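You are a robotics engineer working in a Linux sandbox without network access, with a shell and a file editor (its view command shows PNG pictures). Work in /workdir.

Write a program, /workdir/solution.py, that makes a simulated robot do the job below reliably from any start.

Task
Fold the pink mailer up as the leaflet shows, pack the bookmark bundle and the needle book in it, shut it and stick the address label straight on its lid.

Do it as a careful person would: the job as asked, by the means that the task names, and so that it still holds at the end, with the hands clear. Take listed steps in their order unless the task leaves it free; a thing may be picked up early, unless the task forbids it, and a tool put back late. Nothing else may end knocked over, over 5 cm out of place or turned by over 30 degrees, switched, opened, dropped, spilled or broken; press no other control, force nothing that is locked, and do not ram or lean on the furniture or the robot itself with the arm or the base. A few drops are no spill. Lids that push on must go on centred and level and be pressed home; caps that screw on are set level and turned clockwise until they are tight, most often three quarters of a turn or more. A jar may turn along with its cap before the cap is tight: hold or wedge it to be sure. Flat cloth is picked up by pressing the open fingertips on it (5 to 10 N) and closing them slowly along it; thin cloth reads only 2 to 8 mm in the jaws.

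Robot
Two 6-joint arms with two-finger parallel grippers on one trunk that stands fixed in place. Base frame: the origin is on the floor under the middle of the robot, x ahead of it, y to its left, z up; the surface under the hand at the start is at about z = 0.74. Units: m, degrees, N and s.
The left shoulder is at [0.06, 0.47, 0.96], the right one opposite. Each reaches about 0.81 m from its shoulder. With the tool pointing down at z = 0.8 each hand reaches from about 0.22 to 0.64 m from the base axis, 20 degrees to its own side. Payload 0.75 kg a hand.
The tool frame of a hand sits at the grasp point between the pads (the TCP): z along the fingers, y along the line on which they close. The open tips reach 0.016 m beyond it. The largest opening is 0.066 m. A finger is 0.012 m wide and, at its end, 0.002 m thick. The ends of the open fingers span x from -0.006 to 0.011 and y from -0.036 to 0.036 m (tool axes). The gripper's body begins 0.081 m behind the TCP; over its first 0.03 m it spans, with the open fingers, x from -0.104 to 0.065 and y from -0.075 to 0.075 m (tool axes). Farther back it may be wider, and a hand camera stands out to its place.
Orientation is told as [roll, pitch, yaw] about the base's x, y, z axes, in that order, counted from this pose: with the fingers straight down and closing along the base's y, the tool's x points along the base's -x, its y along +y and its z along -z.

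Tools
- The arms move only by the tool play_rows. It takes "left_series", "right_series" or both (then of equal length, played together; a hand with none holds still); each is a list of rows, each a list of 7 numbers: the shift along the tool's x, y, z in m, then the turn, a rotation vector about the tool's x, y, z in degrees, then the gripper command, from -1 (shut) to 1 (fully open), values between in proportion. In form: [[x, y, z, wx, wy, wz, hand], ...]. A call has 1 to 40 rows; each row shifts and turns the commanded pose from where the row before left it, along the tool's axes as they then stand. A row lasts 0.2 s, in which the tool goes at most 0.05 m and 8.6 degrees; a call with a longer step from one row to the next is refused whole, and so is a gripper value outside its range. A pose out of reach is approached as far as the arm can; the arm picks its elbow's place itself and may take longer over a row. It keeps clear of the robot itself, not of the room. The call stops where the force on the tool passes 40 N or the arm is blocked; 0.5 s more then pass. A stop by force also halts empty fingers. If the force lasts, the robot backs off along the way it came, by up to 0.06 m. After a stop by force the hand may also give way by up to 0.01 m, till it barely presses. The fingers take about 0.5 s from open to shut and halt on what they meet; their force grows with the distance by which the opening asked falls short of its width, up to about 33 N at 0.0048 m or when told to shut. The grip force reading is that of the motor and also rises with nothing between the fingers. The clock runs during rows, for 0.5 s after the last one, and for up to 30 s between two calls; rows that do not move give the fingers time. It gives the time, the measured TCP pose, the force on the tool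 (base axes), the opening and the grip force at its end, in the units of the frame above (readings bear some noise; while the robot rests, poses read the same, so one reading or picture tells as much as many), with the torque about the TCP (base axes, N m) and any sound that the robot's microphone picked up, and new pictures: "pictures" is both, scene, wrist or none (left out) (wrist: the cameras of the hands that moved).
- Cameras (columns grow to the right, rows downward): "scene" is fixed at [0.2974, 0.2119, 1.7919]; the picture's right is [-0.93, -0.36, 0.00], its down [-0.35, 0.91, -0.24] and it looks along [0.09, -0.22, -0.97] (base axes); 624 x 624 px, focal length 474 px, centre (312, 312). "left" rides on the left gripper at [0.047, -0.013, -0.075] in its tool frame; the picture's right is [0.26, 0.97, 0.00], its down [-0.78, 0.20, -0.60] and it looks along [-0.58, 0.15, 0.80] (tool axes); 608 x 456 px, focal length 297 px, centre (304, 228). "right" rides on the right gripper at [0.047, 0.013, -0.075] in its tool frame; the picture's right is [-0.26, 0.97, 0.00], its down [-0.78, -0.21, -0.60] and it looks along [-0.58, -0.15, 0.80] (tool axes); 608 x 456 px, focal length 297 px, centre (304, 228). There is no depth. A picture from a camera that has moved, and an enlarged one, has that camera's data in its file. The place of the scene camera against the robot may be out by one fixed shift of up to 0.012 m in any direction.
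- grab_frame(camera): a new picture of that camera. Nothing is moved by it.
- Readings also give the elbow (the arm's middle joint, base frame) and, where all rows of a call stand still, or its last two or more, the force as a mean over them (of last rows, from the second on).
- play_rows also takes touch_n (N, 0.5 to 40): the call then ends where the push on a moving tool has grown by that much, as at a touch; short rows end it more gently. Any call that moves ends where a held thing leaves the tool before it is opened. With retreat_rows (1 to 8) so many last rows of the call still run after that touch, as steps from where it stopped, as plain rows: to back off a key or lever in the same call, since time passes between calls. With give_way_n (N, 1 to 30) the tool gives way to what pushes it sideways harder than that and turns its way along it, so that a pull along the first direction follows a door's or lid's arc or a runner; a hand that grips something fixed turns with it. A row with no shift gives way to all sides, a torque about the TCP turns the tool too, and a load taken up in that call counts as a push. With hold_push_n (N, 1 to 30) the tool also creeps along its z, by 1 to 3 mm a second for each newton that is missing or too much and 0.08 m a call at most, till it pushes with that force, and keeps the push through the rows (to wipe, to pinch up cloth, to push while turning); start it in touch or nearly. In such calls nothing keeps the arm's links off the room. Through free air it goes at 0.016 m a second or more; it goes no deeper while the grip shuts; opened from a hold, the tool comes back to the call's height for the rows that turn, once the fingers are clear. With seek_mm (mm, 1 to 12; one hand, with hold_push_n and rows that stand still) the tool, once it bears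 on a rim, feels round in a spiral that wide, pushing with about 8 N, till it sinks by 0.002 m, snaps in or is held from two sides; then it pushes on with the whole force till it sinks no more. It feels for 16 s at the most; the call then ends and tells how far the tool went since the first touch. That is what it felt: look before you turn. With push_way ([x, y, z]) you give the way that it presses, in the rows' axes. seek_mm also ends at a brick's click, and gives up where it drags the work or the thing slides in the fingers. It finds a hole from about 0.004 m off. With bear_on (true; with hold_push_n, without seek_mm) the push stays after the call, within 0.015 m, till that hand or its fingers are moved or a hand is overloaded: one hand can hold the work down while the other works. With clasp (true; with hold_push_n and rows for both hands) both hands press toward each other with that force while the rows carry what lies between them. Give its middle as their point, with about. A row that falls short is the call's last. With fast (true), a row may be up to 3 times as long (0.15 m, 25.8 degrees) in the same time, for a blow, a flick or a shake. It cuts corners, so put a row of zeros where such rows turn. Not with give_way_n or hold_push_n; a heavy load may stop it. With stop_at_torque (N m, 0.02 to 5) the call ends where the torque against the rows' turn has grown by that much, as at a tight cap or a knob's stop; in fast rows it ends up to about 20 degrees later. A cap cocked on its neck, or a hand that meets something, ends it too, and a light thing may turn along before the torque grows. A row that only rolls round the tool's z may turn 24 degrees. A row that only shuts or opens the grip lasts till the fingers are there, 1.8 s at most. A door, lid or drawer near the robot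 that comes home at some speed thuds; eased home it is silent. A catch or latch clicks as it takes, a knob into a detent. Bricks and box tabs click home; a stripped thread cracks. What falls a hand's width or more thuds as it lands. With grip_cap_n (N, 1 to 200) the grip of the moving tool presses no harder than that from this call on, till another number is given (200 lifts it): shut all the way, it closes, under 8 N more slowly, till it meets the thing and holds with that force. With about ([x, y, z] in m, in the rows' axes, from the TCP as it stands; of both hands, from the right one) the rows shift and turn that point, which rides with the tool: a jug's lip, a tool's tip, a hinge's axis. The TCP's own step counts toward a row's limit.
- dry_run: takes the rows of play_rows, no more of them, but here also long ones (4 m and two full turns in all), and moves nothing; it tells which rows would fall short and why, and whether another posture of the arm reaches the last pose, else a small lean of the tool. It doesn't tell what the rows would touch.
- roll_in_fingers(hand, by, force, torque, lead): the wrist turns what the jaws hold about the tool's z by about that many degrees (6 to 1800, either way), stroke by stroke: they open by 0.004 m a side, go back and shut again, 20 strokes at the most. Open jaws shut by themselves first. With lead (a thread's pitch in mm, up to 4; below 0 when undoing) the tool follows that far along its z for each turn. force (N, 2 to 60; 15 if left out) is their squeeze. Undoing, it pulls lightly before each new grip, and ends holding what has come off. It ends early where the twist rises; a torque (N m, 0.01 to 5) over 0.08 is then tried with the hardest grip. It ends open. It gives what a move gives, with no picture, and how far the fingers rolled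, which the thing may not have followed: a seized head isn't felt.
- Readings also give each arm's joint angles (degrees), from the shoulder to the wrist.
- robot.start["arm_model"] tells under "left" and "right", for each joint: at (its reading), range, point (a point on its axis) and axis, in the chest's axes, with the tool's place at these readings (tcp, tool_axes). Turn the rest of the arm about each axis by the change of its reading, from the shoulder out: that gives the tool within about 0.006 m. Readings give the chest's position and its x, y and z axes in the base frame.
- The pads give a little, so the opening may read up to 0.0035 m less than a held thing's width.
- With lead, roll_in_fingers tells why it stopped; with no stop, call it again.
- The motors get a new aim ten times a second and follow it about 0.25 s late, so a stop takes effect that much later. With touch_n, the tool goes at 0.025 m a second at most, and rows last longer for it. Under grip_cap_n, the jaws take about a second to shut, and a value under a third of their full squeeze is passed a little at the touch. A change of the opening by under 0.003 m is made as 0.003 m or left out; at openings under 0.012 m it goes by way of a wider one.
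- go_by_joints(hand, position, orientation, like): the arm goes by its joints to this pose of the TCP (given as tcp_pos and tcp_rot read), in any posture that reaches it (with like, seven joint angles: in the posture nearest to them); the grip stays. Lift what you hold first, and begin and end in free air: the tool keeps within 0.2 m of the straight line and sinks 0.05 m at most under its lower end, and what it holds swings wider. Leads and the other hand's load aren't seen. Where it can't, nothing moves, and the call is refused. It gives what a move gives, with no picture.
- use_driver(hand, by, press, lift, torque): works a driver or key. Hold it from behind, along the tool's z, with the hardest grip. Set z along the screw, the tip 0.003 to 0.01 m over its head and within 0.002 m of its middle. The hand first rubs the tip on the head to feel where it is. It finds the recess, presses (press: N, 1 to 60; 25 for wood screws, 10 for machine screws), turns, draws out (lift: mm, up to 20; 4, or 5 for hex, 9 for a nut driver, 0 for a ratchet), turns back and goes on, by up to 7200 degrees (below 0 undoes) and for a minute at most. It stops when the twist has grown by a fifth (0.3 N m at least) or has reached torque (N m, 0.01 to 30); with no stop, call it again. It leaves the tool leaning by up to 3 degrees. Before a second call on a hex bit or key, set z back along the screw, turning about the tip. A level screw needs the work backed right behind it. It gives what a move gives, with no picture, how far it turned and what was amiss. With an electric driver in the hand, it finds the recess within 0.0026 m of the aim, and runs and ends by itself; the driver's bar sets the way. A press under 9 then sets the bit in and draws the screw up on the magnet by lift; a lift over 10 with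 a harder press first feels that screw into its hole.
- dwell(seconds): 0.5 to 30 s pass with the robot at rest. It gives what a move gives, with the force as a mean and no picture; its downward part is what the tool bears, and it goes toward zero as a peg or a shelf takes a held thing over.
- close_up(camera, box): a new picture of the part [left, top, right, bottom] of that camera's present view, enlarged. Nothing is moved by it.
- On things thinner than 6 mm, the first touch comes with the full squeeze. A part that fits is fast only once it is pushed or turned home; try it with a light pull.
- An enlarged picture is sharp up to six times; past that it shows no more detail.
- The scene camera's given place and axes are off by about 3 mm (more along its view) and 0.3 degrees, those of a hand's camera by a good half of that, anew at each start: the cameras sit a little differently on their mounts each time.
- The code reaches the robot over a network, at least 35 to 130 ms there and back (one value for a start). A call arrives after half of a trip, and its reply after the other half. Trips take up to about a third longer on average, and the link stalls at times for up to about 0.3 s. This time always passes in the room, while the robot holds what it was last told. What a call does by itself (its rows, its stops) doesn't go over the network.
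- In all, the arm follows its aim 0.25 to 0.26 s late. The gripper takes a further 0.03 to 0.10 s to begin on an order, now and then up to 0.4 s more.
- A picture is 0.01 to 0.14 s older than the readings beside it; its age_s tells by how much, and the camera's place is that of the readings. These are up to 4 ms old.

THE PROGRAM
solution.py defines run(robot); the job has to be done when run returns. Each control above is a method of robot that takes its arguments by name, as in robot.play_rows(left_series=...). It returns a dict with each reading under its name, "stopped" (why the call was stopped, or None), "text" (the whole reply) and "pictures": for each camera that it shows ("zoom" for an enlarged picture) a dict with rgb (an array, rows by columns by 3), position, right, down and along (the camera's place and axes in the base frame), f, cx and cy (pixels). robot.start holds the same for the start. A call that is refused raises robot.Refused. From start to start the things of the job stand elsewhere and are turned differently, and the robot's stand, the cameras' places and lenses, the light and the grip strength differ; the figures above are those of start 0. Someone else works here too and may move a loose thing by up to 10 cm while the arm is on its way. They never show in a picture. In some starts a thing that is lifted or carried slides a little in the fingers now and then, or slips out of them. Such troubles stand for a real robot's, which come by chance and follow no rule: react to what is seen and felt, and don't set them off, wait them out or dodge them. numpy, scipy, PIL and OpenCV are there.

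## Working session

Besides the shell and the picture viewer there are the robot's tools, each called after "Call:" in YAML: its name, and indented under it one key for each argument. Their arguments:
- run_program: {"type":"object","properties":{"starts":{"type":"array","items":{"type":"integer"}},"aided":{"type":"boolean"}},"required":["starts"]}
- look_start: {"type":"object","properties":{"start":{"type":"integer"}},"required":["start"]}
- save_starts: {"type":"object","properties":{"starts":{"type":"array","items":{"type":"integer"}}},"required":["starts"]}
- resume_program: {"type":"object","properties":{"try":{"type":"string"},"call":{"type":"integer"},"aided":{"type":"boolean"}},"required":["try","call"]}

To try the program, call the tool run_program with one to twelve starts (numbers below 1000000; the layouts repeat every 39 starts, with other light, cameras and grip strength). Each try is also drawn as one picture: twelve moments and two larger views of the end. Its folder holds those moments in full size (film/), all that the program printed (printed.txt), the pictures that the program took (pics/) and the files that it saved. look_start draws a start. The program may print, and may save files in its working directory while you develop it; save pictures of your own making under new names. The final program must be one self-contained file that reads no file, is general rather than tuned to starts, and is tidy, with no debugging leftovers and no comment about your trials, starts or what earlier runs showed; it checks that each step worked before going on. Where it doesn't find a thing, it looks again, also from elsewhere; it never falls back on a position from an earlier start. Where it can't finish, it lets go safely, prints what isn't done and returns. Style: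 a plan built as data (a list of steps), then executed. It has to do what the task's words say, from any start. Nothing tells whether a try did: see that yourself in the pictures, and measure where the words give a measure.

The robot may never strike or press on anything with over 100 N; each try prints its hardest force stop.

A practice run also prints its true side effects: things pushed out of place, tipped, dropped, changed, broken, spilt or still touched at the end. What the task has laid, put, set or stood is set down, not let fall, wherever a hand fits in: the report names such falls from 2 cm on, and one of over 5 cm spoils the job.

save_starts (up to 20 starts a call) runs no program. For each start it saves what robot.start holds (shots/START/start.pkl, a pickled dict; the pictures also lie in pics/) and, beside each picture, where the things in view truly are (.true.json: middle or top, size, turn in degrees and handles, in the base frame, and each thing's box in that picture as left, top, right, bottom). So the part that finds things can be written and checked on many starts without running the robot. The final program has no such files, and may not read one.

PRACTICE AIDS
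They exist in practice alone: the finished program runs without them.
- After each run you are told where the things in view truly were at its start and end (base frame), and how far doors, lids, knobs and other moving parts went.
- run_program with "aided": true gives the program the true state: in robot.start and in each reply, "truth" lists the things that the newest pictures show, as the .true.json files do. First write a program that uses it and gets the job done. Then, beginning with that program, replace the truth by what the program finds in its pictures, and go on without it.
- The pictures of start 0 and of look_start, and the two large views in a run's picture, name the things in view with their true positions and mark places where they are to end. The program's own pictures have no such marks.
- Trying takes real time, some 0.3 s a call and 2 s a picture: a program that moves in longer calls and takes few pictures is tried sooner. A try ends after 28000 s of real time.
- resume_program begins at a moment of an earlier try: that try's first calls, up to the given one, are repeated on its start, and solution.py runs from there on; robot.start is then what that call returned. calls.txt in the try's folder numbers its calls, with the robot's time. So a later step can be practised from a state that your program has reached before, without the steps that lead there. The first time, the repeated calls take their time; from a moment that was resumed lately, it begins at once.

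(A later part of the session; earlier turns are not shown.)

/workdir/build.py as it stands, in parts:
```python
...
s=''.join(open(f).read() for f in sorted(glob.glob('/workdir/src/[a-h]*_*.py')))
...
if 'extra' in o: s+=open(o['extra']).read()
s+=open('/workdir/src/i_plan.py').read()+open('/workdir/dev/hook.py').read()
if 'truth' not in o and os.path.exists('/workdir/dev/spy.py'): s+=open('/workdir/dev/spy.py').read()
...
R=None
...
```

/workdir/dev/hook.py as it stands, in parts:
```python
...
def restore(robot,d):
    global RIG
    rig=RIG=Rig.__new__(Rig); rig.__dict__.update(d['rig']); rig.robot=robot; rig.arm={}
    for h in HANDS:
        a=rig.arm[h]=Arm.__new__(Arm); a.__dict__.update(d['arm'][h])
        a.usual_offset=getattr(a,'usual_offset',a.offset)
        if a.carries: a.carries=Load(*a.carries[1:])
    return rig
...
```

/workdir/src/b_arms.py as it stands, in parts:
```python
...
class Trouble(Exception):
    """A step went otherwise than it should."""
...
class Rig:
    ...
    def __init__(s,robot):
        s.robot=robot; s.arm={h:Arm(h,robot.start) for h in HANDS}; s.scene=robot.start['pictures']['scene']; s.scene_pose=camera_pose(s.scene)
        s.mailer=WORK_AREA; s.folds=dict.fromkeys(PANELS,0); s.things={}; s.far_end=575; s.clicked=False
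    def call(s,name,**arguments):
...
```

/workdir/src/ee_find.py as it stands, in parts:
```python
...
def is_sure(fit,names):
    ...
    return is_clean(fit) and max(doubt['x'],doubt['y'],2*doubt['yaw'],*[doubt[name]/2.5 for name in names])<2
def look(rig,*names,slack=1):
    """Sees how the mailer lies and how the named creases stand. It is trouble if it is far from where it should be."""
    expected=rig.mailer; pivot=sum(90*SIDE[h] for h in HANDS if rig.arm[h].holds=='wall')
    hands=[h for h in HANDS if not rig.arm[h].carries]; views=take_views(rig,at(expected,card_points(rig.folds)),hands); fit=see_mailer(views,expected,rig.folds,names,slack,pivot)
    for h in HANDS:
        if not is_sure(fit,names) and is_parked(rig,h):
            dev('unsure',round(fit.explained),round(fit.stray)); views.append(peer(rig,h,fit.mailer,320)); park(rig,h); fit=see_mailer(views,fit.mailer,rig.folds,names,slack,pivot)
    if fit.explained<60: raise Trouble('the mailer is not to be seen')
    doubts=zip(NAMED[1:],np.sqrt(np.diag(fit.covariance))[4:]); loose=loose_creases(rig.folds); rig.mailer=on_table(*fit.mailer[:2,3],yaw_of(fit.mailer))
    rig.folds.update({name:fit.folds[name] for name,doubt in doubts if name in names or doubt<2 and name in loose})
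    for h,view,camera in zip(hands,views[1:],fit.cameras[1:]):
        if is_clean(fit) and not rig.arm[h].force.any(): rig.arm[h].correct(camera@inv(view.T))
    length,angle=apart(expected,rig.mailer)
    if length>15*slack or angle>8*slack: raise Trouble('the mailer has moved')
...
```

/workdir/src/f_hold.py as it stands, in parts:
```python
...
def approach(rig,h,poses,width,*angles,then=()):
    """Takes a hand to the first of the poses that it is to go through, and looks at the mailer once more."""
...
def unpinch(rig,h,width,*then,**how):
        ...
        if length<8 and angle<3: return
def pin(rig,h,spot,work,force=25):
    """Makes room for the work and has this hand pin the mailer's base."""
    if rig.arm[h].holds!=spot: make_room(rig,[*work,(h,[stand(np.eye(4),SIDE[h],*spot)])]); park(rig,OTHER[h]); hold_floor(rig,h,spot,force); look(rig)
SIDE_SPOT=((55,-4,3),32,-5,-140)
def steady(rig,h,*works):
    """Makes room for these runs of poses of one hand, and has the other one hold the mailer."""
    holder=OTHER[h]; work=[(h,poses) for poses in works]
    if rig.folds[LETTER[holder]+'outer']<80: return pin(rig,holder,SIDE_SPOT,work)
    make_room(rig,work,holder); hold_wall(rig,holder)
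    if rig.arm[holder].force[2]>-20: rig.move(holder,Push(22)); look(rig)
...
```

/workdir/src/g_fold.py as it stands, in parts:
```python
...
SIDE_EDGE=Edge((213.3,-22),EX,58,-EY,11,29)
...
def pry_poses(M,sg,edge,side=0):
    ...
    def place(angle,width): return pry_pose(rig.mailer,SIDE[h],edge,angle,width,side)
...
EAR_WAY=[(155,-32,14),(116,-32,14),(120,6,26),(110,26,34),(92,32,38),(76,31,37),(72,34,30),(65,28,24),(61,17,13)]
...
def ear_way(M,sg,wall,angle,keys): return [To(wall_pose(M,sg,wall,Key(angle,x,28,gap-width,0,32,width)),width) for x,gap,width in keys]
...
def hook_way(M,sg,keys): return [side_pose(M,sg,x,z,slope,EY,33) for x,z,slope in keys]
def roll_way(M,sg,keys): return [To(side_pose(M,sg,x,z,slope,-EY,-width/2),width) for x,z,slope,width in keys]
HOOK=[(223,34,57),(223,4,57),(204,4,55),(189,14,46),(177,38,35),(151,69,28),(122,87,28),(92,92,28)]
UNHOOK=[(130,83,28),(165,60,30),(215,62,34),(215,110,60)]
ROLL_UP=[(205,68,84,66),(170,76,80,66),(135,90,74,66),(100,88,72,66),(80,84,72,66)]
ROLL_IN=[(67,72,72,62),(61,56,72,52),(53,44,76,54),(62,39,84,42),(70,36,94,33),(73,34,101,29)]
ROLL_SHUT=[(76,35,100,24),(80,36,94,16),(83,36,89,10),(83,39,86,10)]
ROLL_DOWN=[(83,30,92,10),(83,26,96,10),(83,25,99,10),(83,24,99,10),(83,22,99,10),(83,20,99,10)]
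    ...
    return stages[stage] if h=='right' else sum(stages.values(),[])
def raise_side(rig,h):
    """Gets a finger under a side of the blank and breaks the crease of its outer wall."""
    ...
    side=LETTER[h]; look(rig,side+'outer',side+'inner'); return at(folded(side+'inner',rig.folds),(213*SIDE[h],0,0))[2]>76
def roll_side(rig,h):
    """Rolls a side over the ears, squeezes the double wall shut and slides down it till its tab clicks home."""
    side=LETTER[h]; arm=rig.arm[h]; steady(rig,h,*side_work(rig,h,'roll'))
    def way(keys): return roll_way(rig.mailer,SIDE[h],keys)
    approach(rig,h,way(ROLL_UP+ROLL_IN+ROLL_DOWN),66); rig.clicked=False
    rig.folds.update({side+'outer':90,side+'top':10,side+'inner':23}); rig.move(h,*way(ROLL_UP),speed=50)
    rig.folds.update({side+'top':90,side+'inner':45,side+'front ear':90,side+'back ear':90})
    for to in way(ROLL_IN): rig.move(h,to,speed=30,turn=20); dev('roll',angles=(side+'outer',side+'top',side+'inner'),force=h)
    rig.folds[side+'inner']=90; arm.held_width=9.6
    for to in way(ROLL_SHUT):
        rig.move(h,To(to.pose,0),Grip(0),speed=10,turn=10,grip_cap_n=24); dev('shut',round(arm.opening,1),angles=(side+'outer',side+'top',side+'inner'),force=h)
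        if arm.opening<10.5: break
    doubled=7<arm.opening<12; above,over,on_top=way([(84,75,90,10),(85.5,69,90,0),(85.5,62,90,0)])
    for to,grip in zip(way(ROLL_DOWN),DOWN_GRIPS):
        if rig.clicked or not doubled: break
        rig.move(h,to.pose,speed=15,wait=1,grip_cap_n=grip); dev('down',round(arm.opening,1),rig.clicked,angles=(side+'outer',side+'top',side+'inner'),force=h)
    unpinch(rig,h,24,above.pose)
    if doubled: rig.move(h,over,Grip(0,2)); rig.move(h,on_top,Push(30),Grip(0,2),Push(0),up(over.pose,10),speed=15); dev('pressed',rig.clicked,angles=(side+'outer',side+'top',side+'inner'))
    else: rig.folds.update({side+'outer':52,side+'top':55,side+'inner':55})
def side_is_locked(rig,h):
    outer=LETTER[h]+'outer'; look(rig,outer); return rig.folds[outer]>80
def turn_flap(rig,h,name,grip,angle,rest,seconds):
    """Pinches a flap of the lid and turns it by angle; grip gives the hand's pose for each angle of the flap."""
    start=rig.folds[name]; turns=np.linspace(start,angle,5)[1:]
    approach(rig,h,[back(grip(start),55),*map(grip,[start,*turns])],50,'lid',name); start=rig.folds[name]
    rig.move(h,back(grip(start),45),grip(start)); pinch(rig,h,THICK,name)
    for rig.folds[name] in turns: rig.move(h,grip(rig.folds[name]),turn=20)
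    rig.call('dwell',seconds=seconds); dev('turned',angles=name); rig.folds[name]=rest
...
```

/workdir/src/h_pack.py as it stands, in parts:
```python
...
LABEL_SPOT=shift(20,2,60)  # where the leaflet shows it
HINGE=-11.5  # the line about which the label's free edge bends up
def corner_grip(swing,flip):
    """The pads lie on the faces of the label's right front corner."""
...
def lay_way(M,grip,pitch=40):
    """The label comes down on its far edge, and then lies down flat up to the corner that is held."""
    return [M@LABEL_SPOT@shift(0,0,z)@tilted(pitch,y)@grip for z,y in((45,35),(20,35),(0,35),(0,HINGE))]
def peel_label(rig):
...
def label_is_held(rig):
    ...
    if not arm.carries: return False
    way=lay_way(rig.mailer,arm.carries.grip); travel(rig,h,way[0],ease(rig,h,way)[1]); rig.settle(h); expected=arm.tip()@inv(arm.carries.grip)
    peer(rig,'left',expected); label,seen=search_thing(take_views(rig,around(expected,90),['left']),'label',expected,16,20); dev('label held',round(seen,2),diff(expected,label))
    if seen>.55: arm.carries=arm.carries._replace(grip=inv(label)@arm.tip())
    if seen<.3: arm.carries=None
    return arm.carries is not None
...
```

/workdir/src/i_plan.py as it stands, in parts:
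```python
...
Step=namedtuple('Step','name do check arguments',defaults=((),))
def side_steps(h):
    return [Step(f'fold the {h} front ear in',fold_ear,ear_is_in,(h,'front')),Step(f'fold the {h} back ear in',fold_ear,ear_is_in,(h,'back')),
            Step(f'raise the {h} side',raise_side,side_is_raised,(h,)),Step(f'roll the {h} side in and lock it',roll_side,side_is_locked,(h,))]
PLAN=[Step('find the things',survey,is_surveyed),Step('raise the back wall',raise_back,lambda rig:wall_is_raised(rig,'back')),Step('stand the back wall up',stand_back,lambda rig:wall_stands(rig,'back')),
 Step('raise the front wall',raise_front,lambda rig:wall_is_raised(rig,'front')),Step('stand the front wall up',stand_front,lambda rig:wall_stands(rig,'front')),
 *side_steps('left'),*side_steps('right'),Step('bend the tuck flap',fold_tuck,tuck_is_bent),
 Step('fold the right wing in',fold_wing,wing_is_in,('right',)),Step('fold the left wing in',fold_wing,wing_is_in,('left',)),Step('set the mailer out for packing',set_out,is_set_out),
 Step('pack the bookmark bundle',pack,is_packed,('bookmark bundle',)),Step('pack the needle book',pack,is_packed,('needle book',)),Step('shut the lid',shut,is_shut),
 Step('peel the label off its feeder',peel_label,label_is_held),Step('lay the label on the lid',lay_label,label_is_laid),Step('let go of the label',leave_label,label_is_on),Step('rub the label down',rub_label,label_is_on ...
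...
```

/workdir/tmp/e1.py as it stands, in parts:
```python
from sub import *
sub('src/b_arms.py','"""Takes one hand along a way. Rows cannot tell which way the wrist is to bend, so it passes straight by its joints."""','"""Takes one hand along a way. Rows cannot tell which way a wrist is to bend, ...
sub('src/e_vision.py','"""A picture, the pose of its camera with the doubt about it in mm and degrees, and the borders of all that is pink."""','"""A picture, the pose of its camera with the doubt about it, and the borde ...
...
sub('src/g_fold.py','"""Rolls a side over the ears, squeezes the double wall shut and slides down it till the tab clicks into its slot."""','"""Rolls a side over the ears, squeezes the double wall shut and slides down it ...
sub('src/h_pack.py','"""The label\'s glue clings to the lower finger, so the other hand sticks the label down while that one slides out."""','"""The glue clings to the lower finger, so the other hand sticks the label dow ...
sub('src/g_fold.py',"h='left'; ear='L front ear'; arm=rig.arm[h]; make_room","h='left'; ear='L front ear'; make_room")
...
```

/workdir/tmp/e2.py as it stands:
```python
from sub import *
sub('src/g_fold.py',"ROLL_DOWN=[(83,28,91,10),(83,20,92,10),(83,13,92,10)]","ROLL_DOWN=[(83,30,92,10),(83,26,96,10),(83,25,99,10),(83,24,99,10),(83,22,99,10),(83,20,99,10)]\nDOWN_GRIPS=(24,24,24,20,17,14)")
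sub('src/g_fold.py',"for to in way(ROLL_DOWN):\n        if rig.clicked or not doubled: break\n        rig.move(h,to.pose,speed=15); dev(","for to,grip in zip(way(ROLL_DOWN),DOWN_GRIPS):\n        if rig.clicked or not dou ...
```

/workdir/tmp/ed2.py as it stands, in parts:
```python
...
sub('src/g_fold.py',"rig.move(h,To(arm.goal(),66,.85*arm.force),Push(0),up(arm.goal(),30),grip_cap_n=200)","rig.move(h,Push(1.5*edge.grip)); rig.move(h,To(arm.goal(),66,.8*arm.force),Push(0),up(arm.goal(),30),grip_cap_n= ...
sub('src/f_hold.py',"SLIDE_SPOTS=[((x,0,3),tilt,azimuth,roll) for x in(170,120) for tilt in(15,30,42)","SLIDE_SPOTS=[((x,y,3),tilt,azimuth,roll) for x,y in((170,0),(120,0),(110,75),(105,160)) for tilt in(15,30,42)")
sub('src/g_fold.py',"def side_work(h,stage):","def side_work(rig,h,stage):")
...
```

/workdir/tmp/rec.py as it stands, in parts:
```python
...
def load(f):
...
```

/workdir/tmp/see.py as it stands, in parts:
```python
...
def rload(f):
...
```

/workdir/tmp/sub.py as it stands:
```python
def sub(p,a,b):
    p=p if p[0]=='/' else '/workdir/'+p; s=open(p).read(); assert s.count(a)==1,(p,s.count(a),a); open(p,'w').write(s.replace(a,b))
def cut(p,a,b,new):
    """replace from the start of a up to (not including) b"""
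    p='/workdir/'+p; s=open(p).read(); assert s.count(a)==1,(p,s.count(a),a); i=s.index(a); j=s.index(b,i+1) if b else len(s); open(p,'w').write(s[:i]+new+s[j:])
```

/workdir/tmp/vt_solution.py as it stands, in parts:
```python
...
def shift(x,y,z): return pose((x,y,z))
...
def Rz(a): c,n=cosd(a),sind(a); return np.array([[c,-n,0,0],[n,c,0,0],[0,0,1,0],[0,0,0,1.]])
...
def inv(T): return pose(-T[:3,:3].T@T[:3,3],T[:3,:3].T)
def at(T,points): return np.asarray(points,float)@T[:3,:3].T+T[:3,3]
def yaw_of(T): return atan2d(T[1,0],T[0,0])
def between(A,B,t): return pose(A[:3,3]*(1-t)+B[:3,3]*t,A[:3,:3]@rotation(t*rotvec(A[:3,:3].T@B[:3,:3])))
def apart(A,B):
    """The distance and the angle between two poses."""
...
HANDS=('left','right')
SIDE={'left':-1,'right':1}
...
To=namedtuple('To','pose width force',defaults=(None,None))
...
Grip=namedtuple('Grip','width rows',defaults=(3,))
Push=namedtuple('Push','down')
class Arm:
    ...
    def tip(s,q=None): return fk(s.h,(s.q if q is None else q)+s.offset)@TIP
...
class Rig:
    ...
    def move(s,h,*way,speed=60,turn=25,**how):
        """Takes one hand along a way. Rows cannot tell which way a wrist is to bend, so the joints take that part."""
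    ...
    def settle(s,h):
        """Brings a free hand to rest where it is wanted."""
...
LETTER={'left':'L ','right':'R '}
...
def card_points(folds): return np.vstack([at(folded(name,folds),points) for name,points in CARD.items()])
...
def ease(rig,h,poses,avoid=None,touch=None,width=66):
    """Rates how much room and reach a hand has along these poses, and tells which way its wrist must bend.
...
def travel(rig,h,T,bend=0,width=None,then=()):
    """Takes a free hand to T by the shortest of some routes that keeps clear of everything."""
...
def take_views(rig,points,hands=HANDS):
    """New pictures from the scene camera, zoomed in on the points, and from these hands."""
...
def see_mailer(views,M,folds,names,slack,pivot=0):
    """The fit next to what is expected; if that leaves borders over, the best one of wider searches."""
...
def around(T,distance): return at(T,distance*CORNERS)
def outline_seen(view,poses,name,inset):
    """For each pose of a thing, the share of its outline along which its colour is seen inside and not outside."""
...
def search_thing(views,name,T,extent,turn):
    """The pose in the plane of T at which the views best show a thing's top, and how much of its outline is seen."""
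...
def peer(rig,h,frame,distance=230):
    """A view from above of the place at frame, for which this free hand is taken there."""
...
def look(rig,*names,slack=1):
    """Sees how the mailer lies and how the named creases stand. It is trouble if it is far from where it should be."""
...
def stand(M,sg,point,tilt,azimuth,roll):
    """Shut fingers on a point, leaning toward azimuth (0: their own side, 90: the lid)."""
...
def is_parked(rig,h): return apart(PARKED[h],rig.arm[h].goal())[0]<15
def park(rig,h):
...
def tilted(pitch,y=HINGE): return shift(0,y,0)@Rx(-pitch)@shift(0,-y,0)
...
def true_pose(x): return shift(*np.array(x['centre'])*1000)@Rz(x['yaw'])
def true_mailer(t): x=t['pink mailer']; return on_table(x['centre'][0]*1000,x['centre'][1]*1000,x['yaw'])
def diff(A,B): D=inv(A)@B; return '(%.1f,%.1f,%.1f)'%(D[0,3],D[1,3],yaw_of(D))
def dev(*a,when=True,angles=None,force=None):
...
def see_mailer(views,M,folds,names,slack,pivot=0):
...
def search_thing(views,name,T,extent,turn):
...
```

```bash
cd /workdir && awk '$1>=280 && $1<=330' runs/080_start65/log.txt | cut -c1-170; grep -hE 'tight|NOTE|TROUBLE|stop|unsettled|astray|unsure' runs/080_*/log.txt | grep -v 'held thing' | cut -d' ' -f3- | cut -c1-150 | sed 's/[0-9]\+/N/g' | sort | uniq -c | sort -rn | head -30
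```

```text
281 424 look (-0.5,-0.1,0.0) err(4.5,1.1,-0.7) 1264/48 front=88/999(e88,s0) lid=-31/999(e-31,s1) LFE=-4/-4(e-22,s1)
281 424 == 5 fold the left front ear in
284 424 look (0.0,-0.2,0.0) err(4.5,0.9,-0.7) 1220/47 front=88/999(e88,s0) back=84/84(e84,s1) LFE=-4/-4(e-4,s1)
287 424 look (0.1,-0.1,-0.0) err(4.6,0.8,-0.7) 1173/46
289 429 by joints [-0.   1.6 -0.3 -1.5  0.1  1.7]
291 433 tight way right -2
296 442 look (0.3,-1.2,-0.5) err(4.4,1.6,-0.1) 933/22
297 444 hold right lag[-2  0  1] F[-3  3 14]
300 444 look (0.3,-0.0,-0.0) err(4.6,1.6,-0.2) 947/19
305 451 look (-0.4,-0.2,0.0) err(4.2,1.3,-0.1) 1162/22 front=88/88(e88,s0) LFE=-3/-4(e-4,s1)
309 463 squeezed 11.9 lag[ 4 -1  5] F[ 1  2 -6]
313 467 look (1.5,2.5,-1.5) err(5.1,1.8,0.3) 1066/13 LFE=94/95(e94,s2)
313 467 == 6 fold the left back ear in
316 467 look (0.1,0.0,0.0) err(5.2,1.8,0.4) 990/18 front=85/85(e85,s0) back=84/84(e84,s1) LBE=-31/999(e-29,s6)
316 467 TROUBLE the left hand cannot reach [538.  97. 764.]
320 469 look (0.4,-0.3,0.0) err(4.6,1.2,0.4) 1123/18 LBE=-31/999(e-31,s5)
320 469 NOT DONE fold the left back ear in
323 469 look (0.1,0.1,-0.0) err(4.7,1.3,0.3) 1168/15 front=85/85(e85,s0) back=84/84(e84,s1) LBE=-32/999(e-31,s5)
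326 469 look (-0.0,0.0,0.0) err(4.7,1.3,0.4) 1149/18
326 469 place 20 [370. -40.] -90
328 482 spot left 16 ((170, 0, 3), 15, 0, 0)
      6 TROUBLE a hand was stopped
      5 TROUBLE the mailer has moved
      3 stop: stopped in row N (right hand): the force on the tool passed its limit at N N (the reading
      2 unsure N N
      2 unsettled right N N.N
      2 tight way right -N
      2 NOTE N right hand out of reach, approached as far as the arm can: row N (row N: the arm would meet the robot's body; short by N.N m and N.N degrees)
      1 tight place N
      1 stop: stopped in row N (right hand): the force on the tool passed its limit at N N (the readin
      1 stop: stopped in row N (left hand): the force on the tool passed its limit at N N (the readings
      1 stop: stopped in row N (left hand): the force on the tool passed its limit at N N (the reading
      1 TROUBLE the right hand did not get down on the mailer
      1 TROUBLE the left hand cannot reach [N.  N. N.]
```

```bash
cd /workdir && for d in runs/080_*; do awk -v d=${d##*_} '/ == /{step=$4} /tight|NOTE|TROUBLE|stop:|unsettled|astray|unsure/ && !/held thing/ {print d, "step" step, substr($0,1,140)}' $d/log.txt; done
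```

```text
start1 step5 252 356 tight place 9
start1 step6 336 478 TROUBLE the mailer has moved
start10 step19 724 1069 unsure 483 0
start28 step9 419 601 tight way right -2
start36 step2 104 125 NOTE 5 right hand out of reach, approached as far as the arm can: row 5 (row 5: the arm would meet the robot's body; short by 0.01 m
start46 step8 393 594 stop: stopped in row 2 (left hand): the force on the tool passed its limit at 40 N (the readings
start46 step8 393 594 TROUBLE a hand was stopped
start46 step12 509 761 stop: stopped in row 3 (right hand): the force on the tool passed its limit at 40 N (the reading
start46 step12 509 761 TROUBLE a hand was stopped
start46 step15 685 995 stop: stopped in row 4 (right hand): the force on the tool passed its limit at 42 N (the reading
start46 step15 685 995 TROUBLE a hand was stopped
start46 step15 690 998 TROUBLE the mailer has moved
start46 step15 698 1010 stop: stopped in row 28 (right hand): the force on the tool passed its limit at 42 N (the readin
start46 step15 698 1010 TROUBLE a hand was stopped
start46 step15 702 1013 TROUBLE the mailer has moved
start46 step15 713 1021 unsettled right 6 0.7
start46 step15 717 1024 stop: stopped in row 8 (right hand): the force on the tool passed its limit at 40 N (the reading
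start46 step15 717 1024 TROUBLE a hand was stopped
start46 step15 721 1027 TROUBLE the mailer has moved
start46 step15 733 1038 unsettled right 5 0.4
start46 step15 737 1040 TROUBLE the right hand did not get down on the mailer
start46 step15 741 1042 TROUBLE the mailer has moved
start50 step19 730 1022 unsure 696 4
start65 step5 291 433 tight way right -2
start65 step6 316 467 TROUBLE the left hand cannot reach [538.  97. 764.]
start65 step7 379 555 stop: stopped in row 13 (left hand): the force on the tool passed its limit at 40 N (the reading
start65 step7 379 555 TROUBLE a hand was stopped
start65 step22 838 1183 NOTE 6 right hand out of reach, approached as far as the arm can: row 4 (row 4: the arm would meet the robot's body; short by 0.004
```

```bash
cd /workdir/tmp && cat > x3.py <<'EOF'
from see import *
for R in sorted(glob.glob('/workdir/runs/080_*')):
    F=sorted(glob.glob(R+'/rec_*')); D=[(f,pickle.load(open(f,'rb'))) for f in F[-22:]]
    held=[f for f,d in D if d['kind']=='thing' and d['args'][0]=='label' and d['args'][2]==16]
    if not held: continue
    d,V=rload(held[0]); E=d['args'][1]; st=pickle.load(open(R+'/step21.pkl','rb')); M=st['rig']['mailer']; t=d['truth']
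    last=[x for f,x in D if x['kind']=='thing'][-1]['truth']; Mt=true_mailer(last); L=inv(Mt)@true_pose(last['address label'])
    x=t['address label']; c=at(inv(Mt),np.array(x['centre'])*1000); e=inv(M)@E
    print(R[-7:],'final',L[:3,3],round(yaw_of(L),1),'| held true-exp',c-e[:3,3],round(x['yaw']-yaw_of(Mt)-yaw_of(e),1),x['tilt'],end=' | ')
    for droop in(0,7):
        best=[]
        for dz in(-6,-3,0,3,6):
            T,seen=search_thing(V,'label',E@tilted(droop)@shift(0,0,dz),16,20); best.append((sum(outline_seen(v,T[None],'label',1.2)[0] for v in V),dz,T))
        for sc,dz,T in(best[2],max(best,key=lambda b:b[0])): print(f'{sc:.2f} {dz}',(inv(M)@T)[:3,3]-c,round(yaw_of(inv(M)@T)-x['yaw']+yaw_of(Mt),1),end=' ; ')
    print()
EOF
python3 x3.py
```

```text
_start1 final [20.4 10.3 60. ] -3.0 | held true-exp [-3.2 -1.3 -6.9] 2.3 47 | 0.40 0 [ 0.8 -0.7  8.5] -2.6 ; 0.70 -6 [ 3.9 -4.9  4.3] -2.2 ; 0.62 0 [ 1.5 -1.6  7.9] -4.0 ; 0.62 0 [ 1.5 -1.6  7.9] -4.0 ; 
start10 final [14.5 10.1 60. ] -2.0 | held true-exp [-3.7  0.2  0.7] 3.1 46 | 0.78 0 [ 3.7 -4.4  2.8] -3.1 ; 0.80 -3 [ 4.2 -4.6 -0.9] -3.4 ; 0.78 0 [ 3.9 -3.5  0.8] -3.1 ; 0.78 0 [ 3.9 -3.5  0.8] -3.1 ; 
start15 final [19.5  5.5 60. ] -1.0 | held true-exp [-1.3  3.2 -4.6] 3.2 47 | 0.50 0 [ 0.1 -1.   2.8] -3.9 ; 0.55 -3 [ 1.7 -5.1  2.3] -2.6 ; 0.65 0 [ 0.9 -2.8  2.1] -3.0 ; 0.65 0 [ 0.9 -2.8  2.1] -3.0 ; 
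start28 final [22.7 10.5 60. ] -2.0 | held true-exp [ 4.4 -1.7 -3.9] 3.8 46 | 0.78 0 [-2.2 -2.1  7.1] -2.6 ; 0.78 0 [-2.2 -2.1  7.1] -2.6 ; 0.82 0 [-0.9  0.8  2.8] -1.5 ; 0.85 3 [-3.   1.6  6.4] -3.2 ; 
start36 final [24.  7. 60.] 1.0 | held true-exp [-0.2 -0.2 -2.8] 3.1 46 | 0.65 0 [-1.8  0.1  2.9] -5.2 ; 0.68 -3 [ 1.6 -2.   0.8] -0.7 ; 0.73 0 [-0.5  1.  -0.1] -0.1 ; 0.95 3 [-1.2  1.1  4.2] -2.4 ; 
start50 final [19.9  7.  60. ] -1.0 | held true-exp [-2.9  0.6 -3.7] 3.1 46 | 1.02 0 [-0.1 -0.9  4. ] -2.8 ; 1.05 -3 [-0.1 -0.  -0.6] -3.6 ; 1.17 0 [0.  0.5 0.5] -3.0 ; 1.17 0 [0.  0.5 0.5] -3.0 ; 
start65 final [16.4 11.1 60. ] -3.0 | held true-exp [-5.8 -3.4 -0.1] 3.1 46 | 0.77 0 [ 2.1 -2.9  5.3] -1.2 ; 0.77 0 [ 2.1 -2.9  5.3] -1.2 ; 0.78 0 [ 1.  -0.4  2. ] -0.5 ; 0.78 0 [ 1.  -0.4  2. ] -0.5 ; 
```

```bash
cd /workdir && cat > tmp/e4.py <<'EOF'
from sub import *
cut('src/g_fold.py',"ROLL_SHUT=","def raise_side(",'''ROLL_AGAIN=[(190,82,52,66),(120,82,52,66),(85,75,52,66),(48,66,62,54),(52,46,80,44),(60,38,90,35),(70,35,98,28)]
ROLL_SHUT=[(76,35,100,24),(80,36,94,16),(83,36,89,10),(83,39,86,10)]
ROLL_DOWN=[(83,36,88,10),(83,30,92,10),(83,26,96,10),(83,25,100,10),(83,24,101,10),(83,22,101,10),(83,20,101,10)]
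DOWN_GRIPS=(24,24,24,24,20,17,14)
ROLL_OFF=[(83,30,92,10),(84,75,90,10)]
PRESS=[(85.5,82,90,0),(85.5,69,90,0),(85.5,62,90,0)]
def is_curled(rig,h): return rig.folds[LETTER[h]+'top']+rig.folds[LETTER[h]+'inner']>60
def side_work(rig,h,stage):
    """The runs of poses for a stage of the work on one side; the left side is done in one place."""
    M=np.eye(4); sg=SIDE[h]; roll=ROLL_AGAIN[::2] if is_curled(rig,h) else ROLL_UP[::2]+ROLL_IN[2::3]
    stages={'ears':[[to.pose for to in ear_way(M,sg,wall,min(87,rig.folds[wall]),[(155,-42,14),*EAR_WAY[2::2]])] for wall in('front','back')],'pry':[pry_poses(M,sg,SIDE_EDGE)],
            'hook':[hook_way(M,sg,HOOK[1::2]+UNHOOK[-2:])],'roll':[[to.pose for to in roll_way(M,sg,roll+ROLL_DOWN[-1:])]]}
    return stages[stage] if h=='right' else sum(stages.values(),[])
''')
cut('src/g_fold.py',"def roll_side(","def turn_flap(",'''def roll_side(rig,h):
    """Rolls a side over the ears, squeezes the double wall shut and slides down it till its tab clicks home."""
    side=LETTER[h]; arm=rig.arm[h]; steady(rig,h,*side_work(rig,h,'roll'))
    rise,roll=(ROLL_AGAIN[:3],ROLL_AGAIN[3:]) if is_curled(rig,h) else (ROLL_UP,ROLL_IN)
    def way(keys): return roll_way(rig.mailer,SIDE[h],keys)
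    approach(rig,h,way(rise+roll+ROLL_DOWN),66); rig.clicked=False; rig.folds[side+'outer']=90; rig.move(h,*way(rise),speed=50)
    rig.folds.update({side+'top':90,side+'inner':45,side+'front ear':90,side+'back ear':90})
    for to in way(roll): rig.move(h,to,speed=30,turn=20); dev('roll',angles=(side+'outer',side+'top',side+'inner'),force=h)
    rig.folds[side+'inner']=90
    for to in way(ROLL_SHUT):
        rig.move(h,To(to.pose,0),Grip(0),speed=10,turn=10,grip_cap_n=24); dev('shut',round(arm.opening,1),angles=(side+'outer',side+'top',side+'inner'),force=h)
        if arm.opening<10.5: break
    for to,grip in zip(way(ROLL_DOWN),DOWN_GRIPS):
        if rig.clicked or not 7<arm.opening<13: break
        rig.move(h,to.pose,speed=15,wait=1,grip_cap_n=grip); dev('down',round(arm.opening,1),rig.clicked,angles=(side+'outer',side+'top',side+'inner'),force=h)
    rig.move(h,way(ROLL_OFF)[0].pose,speed=30); unpinch(rig,h,24,way(ROLL_OFF)[1].pose)
def side_stands(rig,h):
    """Whether the tab holds the side upright; if it has sprung back, this sees how it lies now."""
    outer,top,inner=[LETTER[h]+name for name in('outer','top','inner')]; look(rig,outer,slack=2)
    if rig.folds[outer]>(80 if rig.clicked else 85): return True
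    if rig.folds[top]>80: rig.folds.update({top:53,inner:.7*rig.folds[inner]})
    look(rig,outer,top,inner); return False
def press_side(rig,h):
    """Presses on top of the double wall, which seats its tab and squares the long walls."""
    def way(): return [to.pose for to in roll_way(rig.mailer,SIDE[h],PRESS)]
    approach(rig,h,way(),0); above,over,on_top=way(); rig.move(h,over); rig.move(h,on_top,Push(30),Grip(0,2),Push(0),above,speed=15); dev('pressed',rig.clicked,angles=[LETTER[h]+x for x in('outer','top','inner')])
''')
sub('src/i_plan.py',"Step(f'roll the {h} side in and lock it',roll_side,side_is_locked,(h,))]","Step(f'roll the {h} side in',roll_side,side_stands,(h,)),\n            Step(f'press the {h} side home',press_side,side_stands,(h,))]")
sub('src/f_hold.py',"SIDE_SPOT=((55,-4,3),32,-5,-140)","SIDE_SPOT=((42,-4,3),32,-5,-140)")
sub('src/f_hold.py',"return pin(rig,holder,SIDE_SPOT,work)","return pin(rig,holder,SIDE_SPOT,work,31)")
sub('src/f_hold.py',"def pin(rig,h,spot,work,force=25):","def pin(rig,h,spot,work,force):")
sub('src/h_pack.py',"def corner_grip(","DROOP=7  # by how much the label hangs lower than the fingers point\nCREEP=shift(0,4,0)@Rz(-2)  # how the label shifts as it lies down\ndef corner_grip(")
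sub('src/h_pack.py',"return [M@LABEL_SPOT@shift(0,0,z)","return [M@LABEL_SPOT@inv(CREEP)@shift(0,0,z)")
cut('src/h_pack.py',"    way=lay_way(rig.mailer,arm.carries.grip); travel(","    if seen<.3:",'''    way=lay_way(rig.mailer,arm.carries.grip); travel(rig,h,way[0],ease(rig,h,way)[1]); rig.settle(h); expected=arm.tip()@inv(arm.carries.grip)@tilted(DROOP)
    peer(rig,'left',expected); label,seen=search_thing(take_views(rig,around(expected,90),['left']),'label',expected,16,20); dev('label held',round(seen,2),diff(expected,label))
    length,angle=apart(expected,label); label=between(expected,label,.5 if length<7 and angle<4 else 1)@tilted(-DROOP)
    if seen>.55: arm.carries=arm.carries._replace(grip=inv(label)@arm.tip())
''')
EOF
cd tmp && python3 e4.py && cd .. && cat > tmp/sab.py <<'EOF'
class Once:
    n=0
    def __iter__(s): s.n+=1; return iter(() if s.n==1 else (24,24,24,24,20,17,14))
DOWN_GRIPS=Once()
PLAN.insert(0,PLAN.pop(9))
EOF
sed -i 's/^PLAN.insert.*/PLAN.pop(9)/' tmp/sab.py; python3 build.py resume=80.46:12 stop=14 tries=2 after=tmp/sab.py
```

```text
resume 080_start46 call 490
```

Call:
resume_program:
  try: "080_start46"
  call: 490
  aided: true

```text
start 46: the program ran to its end; ended at 782 s after 58 calls; force stops 0; side effects: order box left side is still touched; order box left inner is still touched; picture: runs/082_start46/film.png
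truly, at the start (base frame, m): pink mailer middle [0.341, -0.089, 0.741], turned -82.0 degrees; bookmark bundle middle [0.414, 0.317, 0.753], turned 103.0 degrees; pink mailer inside top [0.345, -0.089, 0.743], turned -82.0 degrees; needle book middle [0.518, 0.337, 0.753], turned 97.0 degrees; address label middle [0.412, -0.387, 0.815], turned -97.0 degrees; pink mailer left inner wall middle [0.314, 0.094, 0.741], turned to -0.0 degrees (shut 90.0, open 0.0); pink mailer left wall top middle [0.319, 0.063, 0.741], turned to -0.0 degrees (shut 90.0, open 0.0); pink mailer left back ear middle [0.404, 0.031, 0.741], turned to 0.0 degrees (shut 90.0, open 0.0); white order tray middle [0.468, 0.327, 0.746], turned 101.0 degrees; pink mailer left outer wall middle [0.324, 0.03, 0.741], turned to -0.0 degrees (shut 90.0, open 0.0); pink mailer left lid wing middle [0.486, 0.034, 0.741], turned to 0.0 degrees (shut 90.0, open 0.0); pink mailer right outer wall middle [0.359, -0.208, 0.741], turned to -0.0 degrees (shut 90.0, open 0.0); pink mailer right front ear middle [0.278, -0.209, 0.741], turned to -0.0 degrees (shut 90.0, open 0.0); pink mailer front wall middle [0.261, -0.101, 0.741], turned to 0.0 degrees (shut 90.0, open 0.0); pink mailer left front ear middle [0.247, 0.008, 0.741], turned to -0.0 degrees (shut 90.0, open 0.0); pink mailer right wall top middle [0.363, -0.241, 0.741], turned to -0.0 degrees (shut 90.0, open 0.0)
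truly, at the end (base frame, m): pink mailer middle [0.365, -0.03, 0.744], turned -100.0 degrees; bookmark bundle middle [0.414, 0.317, 0.753], turned 103.0 degrees; pink mailer inside top [0.369, -0.03, 0.745], turned -100.0 degrees; needle book middle [0.518, 0.337, 0.753], turned 97.0 degrees; address label middle [0.412, -0.387, 0.815], turned -97.0 degrees; pink mailer left inner wall middle [0.379, 0.054, 0.772], turned to 90.0 degrees (shut 90.0, open 0.0); pink mailer left outer wall middle [0.381, 0.061, 0.771], turned to 89.6 degrees (shut 90.0, open 0.0); pink mailer left front ear middle [0.351, 0.062, 0.77], turned to 89.4 degrees (shut 90.0, open 0.0); pink mailer left wall top middle [0.38, 0.058, 0.8], turned to 90.5 degrees (shut 90.0, open 0.0); pink mailer right inner wall middle [0.348, -0.126, 0.804], turned to 62.2 degrees (shut 90.0, open 0.0); pink mailer left back ear middle [0.409, 0.052, 0.77], turned to 89.4 degrees (shut 90.0, open 0.0); pink mailer right wall top middle [0.343, -0.155, 0.795], turned to 54.7 degrees (shut 90.0, open 0.0); pink mailer right front ear middle [0.321, -0.111, 0.774], turned to 87.2 degrees (shut 90.0, open 0.0); pink mailer right back ear middle [0.379, -0.121, 0.774], turned to 88.2 degrees (shut 90.0, open 0.0); pink mailer right outer wall middle [0.346, -0.138, 0.769], turned to 49.5 degrees (shut 90.0, open 0.0); pink mailer right lid wing middle [0.425, -0.14, 0.848], turned to -0.1 degrees (shut 90.0, open 0.0)
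truly, parts that move: pink mailer left inner wall turns from 90 (shut) to 0 (open) degrees: -0 at the start, -0 to 96.7 on the way, 90 at the end; pink mailer left wall top turns from 90 (shut) to 0 (open) degrees: -0 at the start, -0 to 90.5 on the way, 90.5 at the end; pink mailer left back ear turns from 90 (shut) to 0 (open) degrees: 0 at the start, 0 to 89.4 on the way, 89.4 at the end; pink mailer left outer wall turns from 90 (shut) to 0 (open) degrees: -0 at the start, -0 to 89.6 on the way, 89.6 at the end; pink mailer left lid wing turns from 90 (shut) to 0 (open) degrees: 0 at the start, 0 to 12.8 on the way, 12.8 at the end; pink mailer right outer wall turns from 90 (shut) to 0 (open) degrees: -0 at the start, -0 to 90.6 on the way, 49.5 at the end; pink mailer right front ear turns from 90 (shut) to 0 (open) degrees: -0 at the start, -0 to 95.2 on the way, 87.2 at the end; pink mailer front wall turns from 90 (shut) to 0 (open) degrees: 0 at the start, 0 to 89.2 on the way, 89.2 at the end
FAILED 13 press the right side home
calls 548 sim 781 real 66
```

```bash
cd /workdir && cat runs/082_start46/log.txt | cut -c1-150
```

```text
490 732 == 12 roll the right side in
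493 732 look (0.1,-0.1,0.1) err(-3.1,1.5,0.2) 1124/11
498 741 look (-0.5,0.1,-0.1) err(-2.6,1.7,0.1) 798/13
501 747 roll RO=91 RT=43 RI=28 lag[-4 -3 -1] F[11 -5  5]
503 749 roll RO=91 RT=77 RI=24 lag[-1 -4 -2] F[ 8 -4  5]
505 751 roll RO=91 RT=93 RI=24 lag[-1 -3 -1] F[ 9 -4  4]
507 752 roll RO=88 RT=96 RI=30 lag[ 3 -3 -3] F[ 6 -3  3]
509 753 roll RO=88 RT=98 RI=41 lag[ 5 -2 -2] F[ 5 -4  3]
511 754 roll RO=89 RT=98 RI=50 lag[ 4 -1 -2] F[ 8 -5  4]
513 756 shut 17.1 RO=89 RT=91 RI=73 lag[ 3 -1 -2] F[-15   6   0]
515 758 shut 8.7 RO=90 RT=69 RI=111 lag[ 1 -1 -3] F[-9  3  0]
520 762 look (0.1,-0.5,-0.1) err(-1.6,1.4,0.0) 641/129 RO=85/52(e90,s2) RT=90/55(e90,s1) RI=90/62(e90,s1)
520 762 == 13 press the right side home
525 766 look (-0.6,0.3,0.1) err(-2.2,1.8,0.1) 604/105 RO=85/52(e85,s1) RT=90/55(e90,s1) RI=90/62(e90,s2)
528 772 pressed False RO=51 RT=55 RI=62
531 772 look (-0.4,-0.2,-0.1) err(-2.6,1.6,-0.0) 686/25 RO=53/51(e85,s1) RT=90/55(e90,s1) RI=90/62(e90,s2)
534 772 look (-0.3,-0.1,-0.2) err(-2.9,1.5,-0.2) 726/5 RO=53/51(e53,s1) RT=60/55(e53,s9) RI=62/62(e63,s10)
534 772 NOT DONE press the right side home
539 775 look (-0.0,-0.1,-0.1) err(-2.9,1.4,-0.2) 732/8
542 781 pressed False RO=50 RT=55 RI=62
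545 781 look (-0.3,-0.3,-0.1) err(-3.2,1.1,-0.4) 738/5 RO=51/50(e52,s1)
548 781 look (0.1,-0.1,-0.0) err(-3.1,1.0,-0.4) 751/10 RO=51/50(e51,s1) RT=65/55(e60,s8) RI=54/62(e62,s9)
548 781 NOT DONE press the right side home
548 781 == end
```

```bash
cd /workdir && cat > tmp/e5.py <<'EOF'
from sub import *
cut('src/g_fold.py',"def side_stands(","def turn_flap(",'''def side_stands(rig,h):
    """Whether the tab holds a rolled side upright; if the side has sprung back, this sees how it lies now."""
    names=[LETTER[h]+name for name in('outer','top','inner')]; look(rig,*names,slack=2,otherwise=dict(zip(names,(52,54,62)))); stands=rig.folds[names[0]]>80 and rig.folds[names[2]]>70
    if stands: rig.folds.update(dict.fromkeys(names,90))
    return stands
def lock_side(rig,h):
    """Rolls a side in; then presses on top of it, which seats its tab and squares the long walls."""
    def way(): return [to.pose for to in roll_way(rig.mailer,SIDE[h],PRESS)]
    if rig.folds[LETTER[h]+'outer']<80:
        roll_side(rig,h)
        if not side_stands(rig,h): raise Trouble(f'the {h} side has sprung back')
    approach(rig,h,way(),0); above,over,on_top=way(); rig.move(h,over); rig.move(h,on_top,Push(30),Grip(0,2),Push(0),above,speed=15); rig.locked.add(h)
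    dev('pressed',rig.clicked,angles=[LETTER[h]+x for x in('outer','top','inner')])
def side_is_locked(rig,h): return side_stands(rig,h) and h in rig.locked
''')
sub('src/i_plan.py',"Step(f'roll the {h} side in',roll_side,side_stands,(h,)),\n            Step(f'press the {h} side home',press_side,side_stands,(h,))]","Step(f'roll the {h} side in and lock it',lock_side,side_is_locked,(h,))]")
sub('src/b_arms.py',"s.clicked=False","s.clicked=False; s.locked=set()")
cut('src/ee_find.py',"def look(","    if fit.explained<60",'''def look(rig,*names,slack=1,otherwise=None):
    """Sees how the mailer lies and how the named creases stand. It is trouble if it is far from where it should be.

    otherwise gives the angles that the creases would have if the last move had failed.
    """
    expected=rig.mailer; pivot=sum(90*SIDE[h] for h in HANDS if rig.arm[h].holds=='wall'); guesses=[rig.folds]+([{**rig.folds,**otherwise}] if otherwise else [])
    def see(M): return max((see_mailer(views,M,folds,names,slack,pivot) for folds in guesses),key=worth)
    hands=[h for h in HANDS if not rig.arm[h].carries]; views=take_views(rig,at(expected,card_points(rig.folds)),hands); fit=see(expected)
    for h in HANDS:
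        if not is_sure(fit,names) and is_parked(rig,h):
            dev('unsure',round(fit.explained),round(fit.stray)); views.append(peer(rig,h,fit.mailer,320)); park(rig,h); fit=see(fit.mailer)
''')
sub('dev/hook.py',"rig.__dict__.update(d['rig']);","rig.locked=set(); rig.__dict__.update(d['rig']);")
EOF
cd tmp && python3 e5.py && cd .. && sed -i '/^PLAN/d' tmp/sab.py && python3 build.py resume=80.46:12 stop=13 tries=2 after=tmp/sab.py
```

```text
resume 080_start46 call 490
```

Call:
resume_program:
  try: "080_start46"
  call: 490
  aided: true

```text
start 46: the program ran to its end; ended at 805 s after 61 calls; force stops 0; side effects: none; picture: runs/083_start46/film.png
truly, at the start (base frame, m): pink mailer middle [0.341, -0.089, 0.741], turned -82.0 degrees; bookmark bundle middle [0.414, 0.317, 0.753], turned 103.0 degrees; pink mailer inside top [0.345, -0.089, 0.743], turned -82.0 degrees; needle book middle [0.518, 0.337, 0.753], turned 97.0 degrees; address label middle [0.412, -0.387, 0.815], turned -97.0 degrees; pink mailer left inner wall middle [0.314, 0.094, 0.741], turned to -0.0 degrees (shut 90.0, open 0.0); pink mailer left wall top middle [0.319, 0.063, 0.741], turned to -0.0 degrees (shut 90.0, open 0.0); pink mailer left back ear middle [0.404, 0.031, 0.741], turned to 0.0 degrees (shut 90.0, open 0.0); white order tray middle [0.468, 0.327, 0.746], turned 101.0 degrees; pink mailer left outer wall middle [0.324, 0.03, 0.741], turned to -0.0 degrees (shut 90.0, open 0.0); pink mailer left lid wing middle [0.486, 0.034, 0.741], turned to 0.0 degrees (shut 90.0, open 0.0); pink mailer right outer wall middle [0.359, -0.208, 0.741], turned to -0.0 degrees (shut 90.0, open 0.0); pink mailer right front ear middle [0.278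, -0.209, 0.741], turned to -0.0 degrees (shut 90.0, open 0.0); pink mailer front wall middle [0.261, -0.101, 0.741], turned to 0.0 degrees (shut 90.0, open 0.0); pink mailer left front ear middle [0.247, 0.008, 0.741], turned to -0.0 degrees (shut 90.0, open 0.0); pink mailer right wall top middle [0.363, -0.241, 0.741], turned to -0.0 degrees (shut 90.0, open 0.0)
truly, at the end (base frame, m): pink mailer middle [0.365, -0.029, 0.741], turned -100.0 degrees; bookmark bundle middle [0.414, 0.317, 0.753], turned 103.0 degrees; pink mailer inside top [0.369, -0.03, 0.743], turned -100.0 degrees; needle book middle [0.518, 0.337, 0.753], turned 97.0 degrees; address label middle [0.412, -0.387, 0.815], turned -97.0 degrees; pink mailer left wall top middle [0.38, 0.057, 0.801], turned to 86.8 degrees (shut 90.0, open 0.0); pink mailer left front ear middle [0.351, 0.063, 0.77], turned to 89.4 degrees (shut 90.0, open 0.0); pink mailer left inner wall middle [0.379, 0.054, 0.772], turned to 92.5 degrees (shut 90.0, open 0.0); pink mailer left outer wall middle [0.381, 0.061, 0.771], turned to 89.5 degrees (shut 90.0, open 0.0); pink mailer right wall top middle [0.343, -0.154, 0.791], turned to 53.2 degrees (shut 90.0, open 0.0); pink mailer right inner wall middle [0.348, -0.126, 0.8], turned to 63.8 degrees (shut 90.0, open 0.0); pink mailer left back ear middle [0.409, 0.052, 0.77], turned to 89.4 degrees (shut 90.0, open 0.0); pink mailer right outer wall middle [0.346, -0.137, 0.764], turned to 50.7 degrees (shut 90.0, open 0.0); pink mailer right lid wing middle [0.425, -0.142, 0.843], turned to -0.1 degrees (shut 90.0, open 0.0); pink mailer front wall middle [0.313, -0.02, 0.771], turned to 88.6 degrees (shut 90.0, open 0.0); pink mailer left lid wing middle [0.456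, 0.057, 0.846], turned to 12.8 degrees (shut 90.0, open 0.0)
truly, parts that move: pink mailer left inner wall turns from 90 (shut) to 0 (open) degrees: -0 at the start, -0 to 96.7 on the way, 92.5 at the end; pink mailer left wall top turns from 90 (shut) to 0 (open) degrees: -0 at the start, -0 to 88 on the way, 86.8 at the end; pink mailer left back ear turns from 90 (shut) to 0 (open) degrees: 0 at the start, 0 to 89.4 on the way, 89.4 at the end; pink mailer left outer wall turns from 90 (shut) to 0 (open) degrees: -0 at the start, -0 to 89.6 on the way, 89.5 at the end; pink mailer left lid wing turns from 90 (shut) to 0 (open) degrees: 0 at the start, 0 to 12.8 on the way, 12.8 at the end; pink mailer right outer wall turns from 90 (shut) to 0 (open) degrees: -0 at the start, -0 to 90.6 on the way, 50.7 at the end; pink mailer right front ear turns from 90 (shut) to 0 (open) degrees: -0 at the start, -0 to 95.2 on the way, 89.3 at the end; pink mailer front wall turns from 90 (shut) to 0 (open) degrees: 0 at the start, 0 to 89.2 on the way, 88.6 at the end
Trouble: the right side has sprung back.
Trouble: the right wrist cannot follow to [349. -99. 793.].
FAILED 12 roll the right side in and lock it
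calls 551 sim 805 real 74
```

```bash
cd /workdir && tail -n +11 runs/083_start46/log.txt | cut -c1-150
```

```text
515 758 shut 8.4 RO=90 RT=64 RI=116 lag[ 1 -1 -2] F[-12   5   1]
520 762 look (-1.7,-0.0,-0.1) err(-3.1,1.0,-0.9) 896/15 RO=90/89(e90,s1) RT=96/73(e90,s9) RI=91/99(e90,s9)
520 762 look (-1.9,-0.0,-0.1) err(-3.2,0.9,-0.9) 904/15 RO=90/89(e52,s1) RT=53/73(e54,s10) RI=60/99(e62,s11)
520 762 TROUBLE the right side has sprung back
525 769 look (0.5,0.1,0.3) err(-1.7,1.2,-0.6) 1179/19 RO=53/999(e90,s1) RT=67/53(e53,s8) RI=52/64(e60,s9)
525 769 look (0.4,0.1,0.3) err(-1.9,1.2,-0.6) 1176/23 RO=53/999(e52,s1) RT=64/53(e54,s9) RI=56/64(e62,s10)
525 769 NOT DONE roll the right side in and lock it
528 769 look (-0.4,0.2,0.0) err(-2.1,1.4,-0.6) 1180/15 RT=67/53(e67,s3) RI=51/64(e52,s4)
528 769 tight place -100
534 781 look (0.7,0.8,0.1) err(-1.4,2.2,-0.5) 1156/34
536 785 pinch side wall 8.4
540 786 look (1.1,-0.6,-0.8) err(-2.5,2.2,-0.2) 878/23
545 795 look (0.2,-2.0,-0.5) err(-1.5,1.4,-0.7) 987/26 RT=71/53(e67,s3)
546 799 TROUBLE the right wrist cannot follow to [349. -99. 793.]
551 805 look (-1.4,0.7,0.6) err(-1.8,1.3,-0.1) 1267/42 RO=53/51(e90,s1) RT=86/53(e90,s8) RI=45/64(e45,s9)
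551 805 look (-1.9,0.1,0.3) err(-2.2,0.7,-0.4) 1295/13 RO=52/51(e52,s1) RT=64/53(e54,s8) RI=57/64(e62,s9)
551 805 NOT DONE roll the right side in and lock it
551 805 == end
```

```bash
cd /workdir && cat > tmp/e6.py <<'EOF'
from sub import *
cut('src/g_fold.py',"ROLL_AGAIN=","ROLL_SHUT=","ROLL_AGAIN=[(82,100,74,66),(80,60,74,66),(62,57,74,58),(50,52,76,48),(52,45,82,44),(60,38,90,35),(70,35,98,28)]\n")
sub('src/g_fold.py',"rig.folds[LETTER[h]+'inner']>60","rig.folds[LETTER[h]+'inner']>85")
sub('src/g_fold.py',"(ROLL_AGAIN[:3],ROLL_AGAIN[3:])","(ROLL_AGAIN[:2],ROLL_AGAIN[2:])")
sub('src/g_fold.py',"stands=rig.folds[names[0]]>80 and rig.folds[names[2]]>70","stands=rig.folds[names[0]]>82")
sub('src/g_fold.py',"if rig.folds[LETTER[h]+'outer']<80:\n        roll_side","if rig.folds[LETTER[h]+'outer']<90:\n        roll_side")
EOF
cd tmp && python3 e6.py && cd .. && cat > tmp/sab.py <<'EOF'
class Once:
    n=0
    def __iter__(s):
        s.n+=1
        if s.n==1: raise Trouble('sabotage')
        return iter((24,24,24,24,20,17,14))
DOWN_GRIPS=Once()
EOF
python3 build.py resume=80.46:12 stop=13 tries=2 after=tmp/sab.py
```

```text
resume 080_start46 call 490
```

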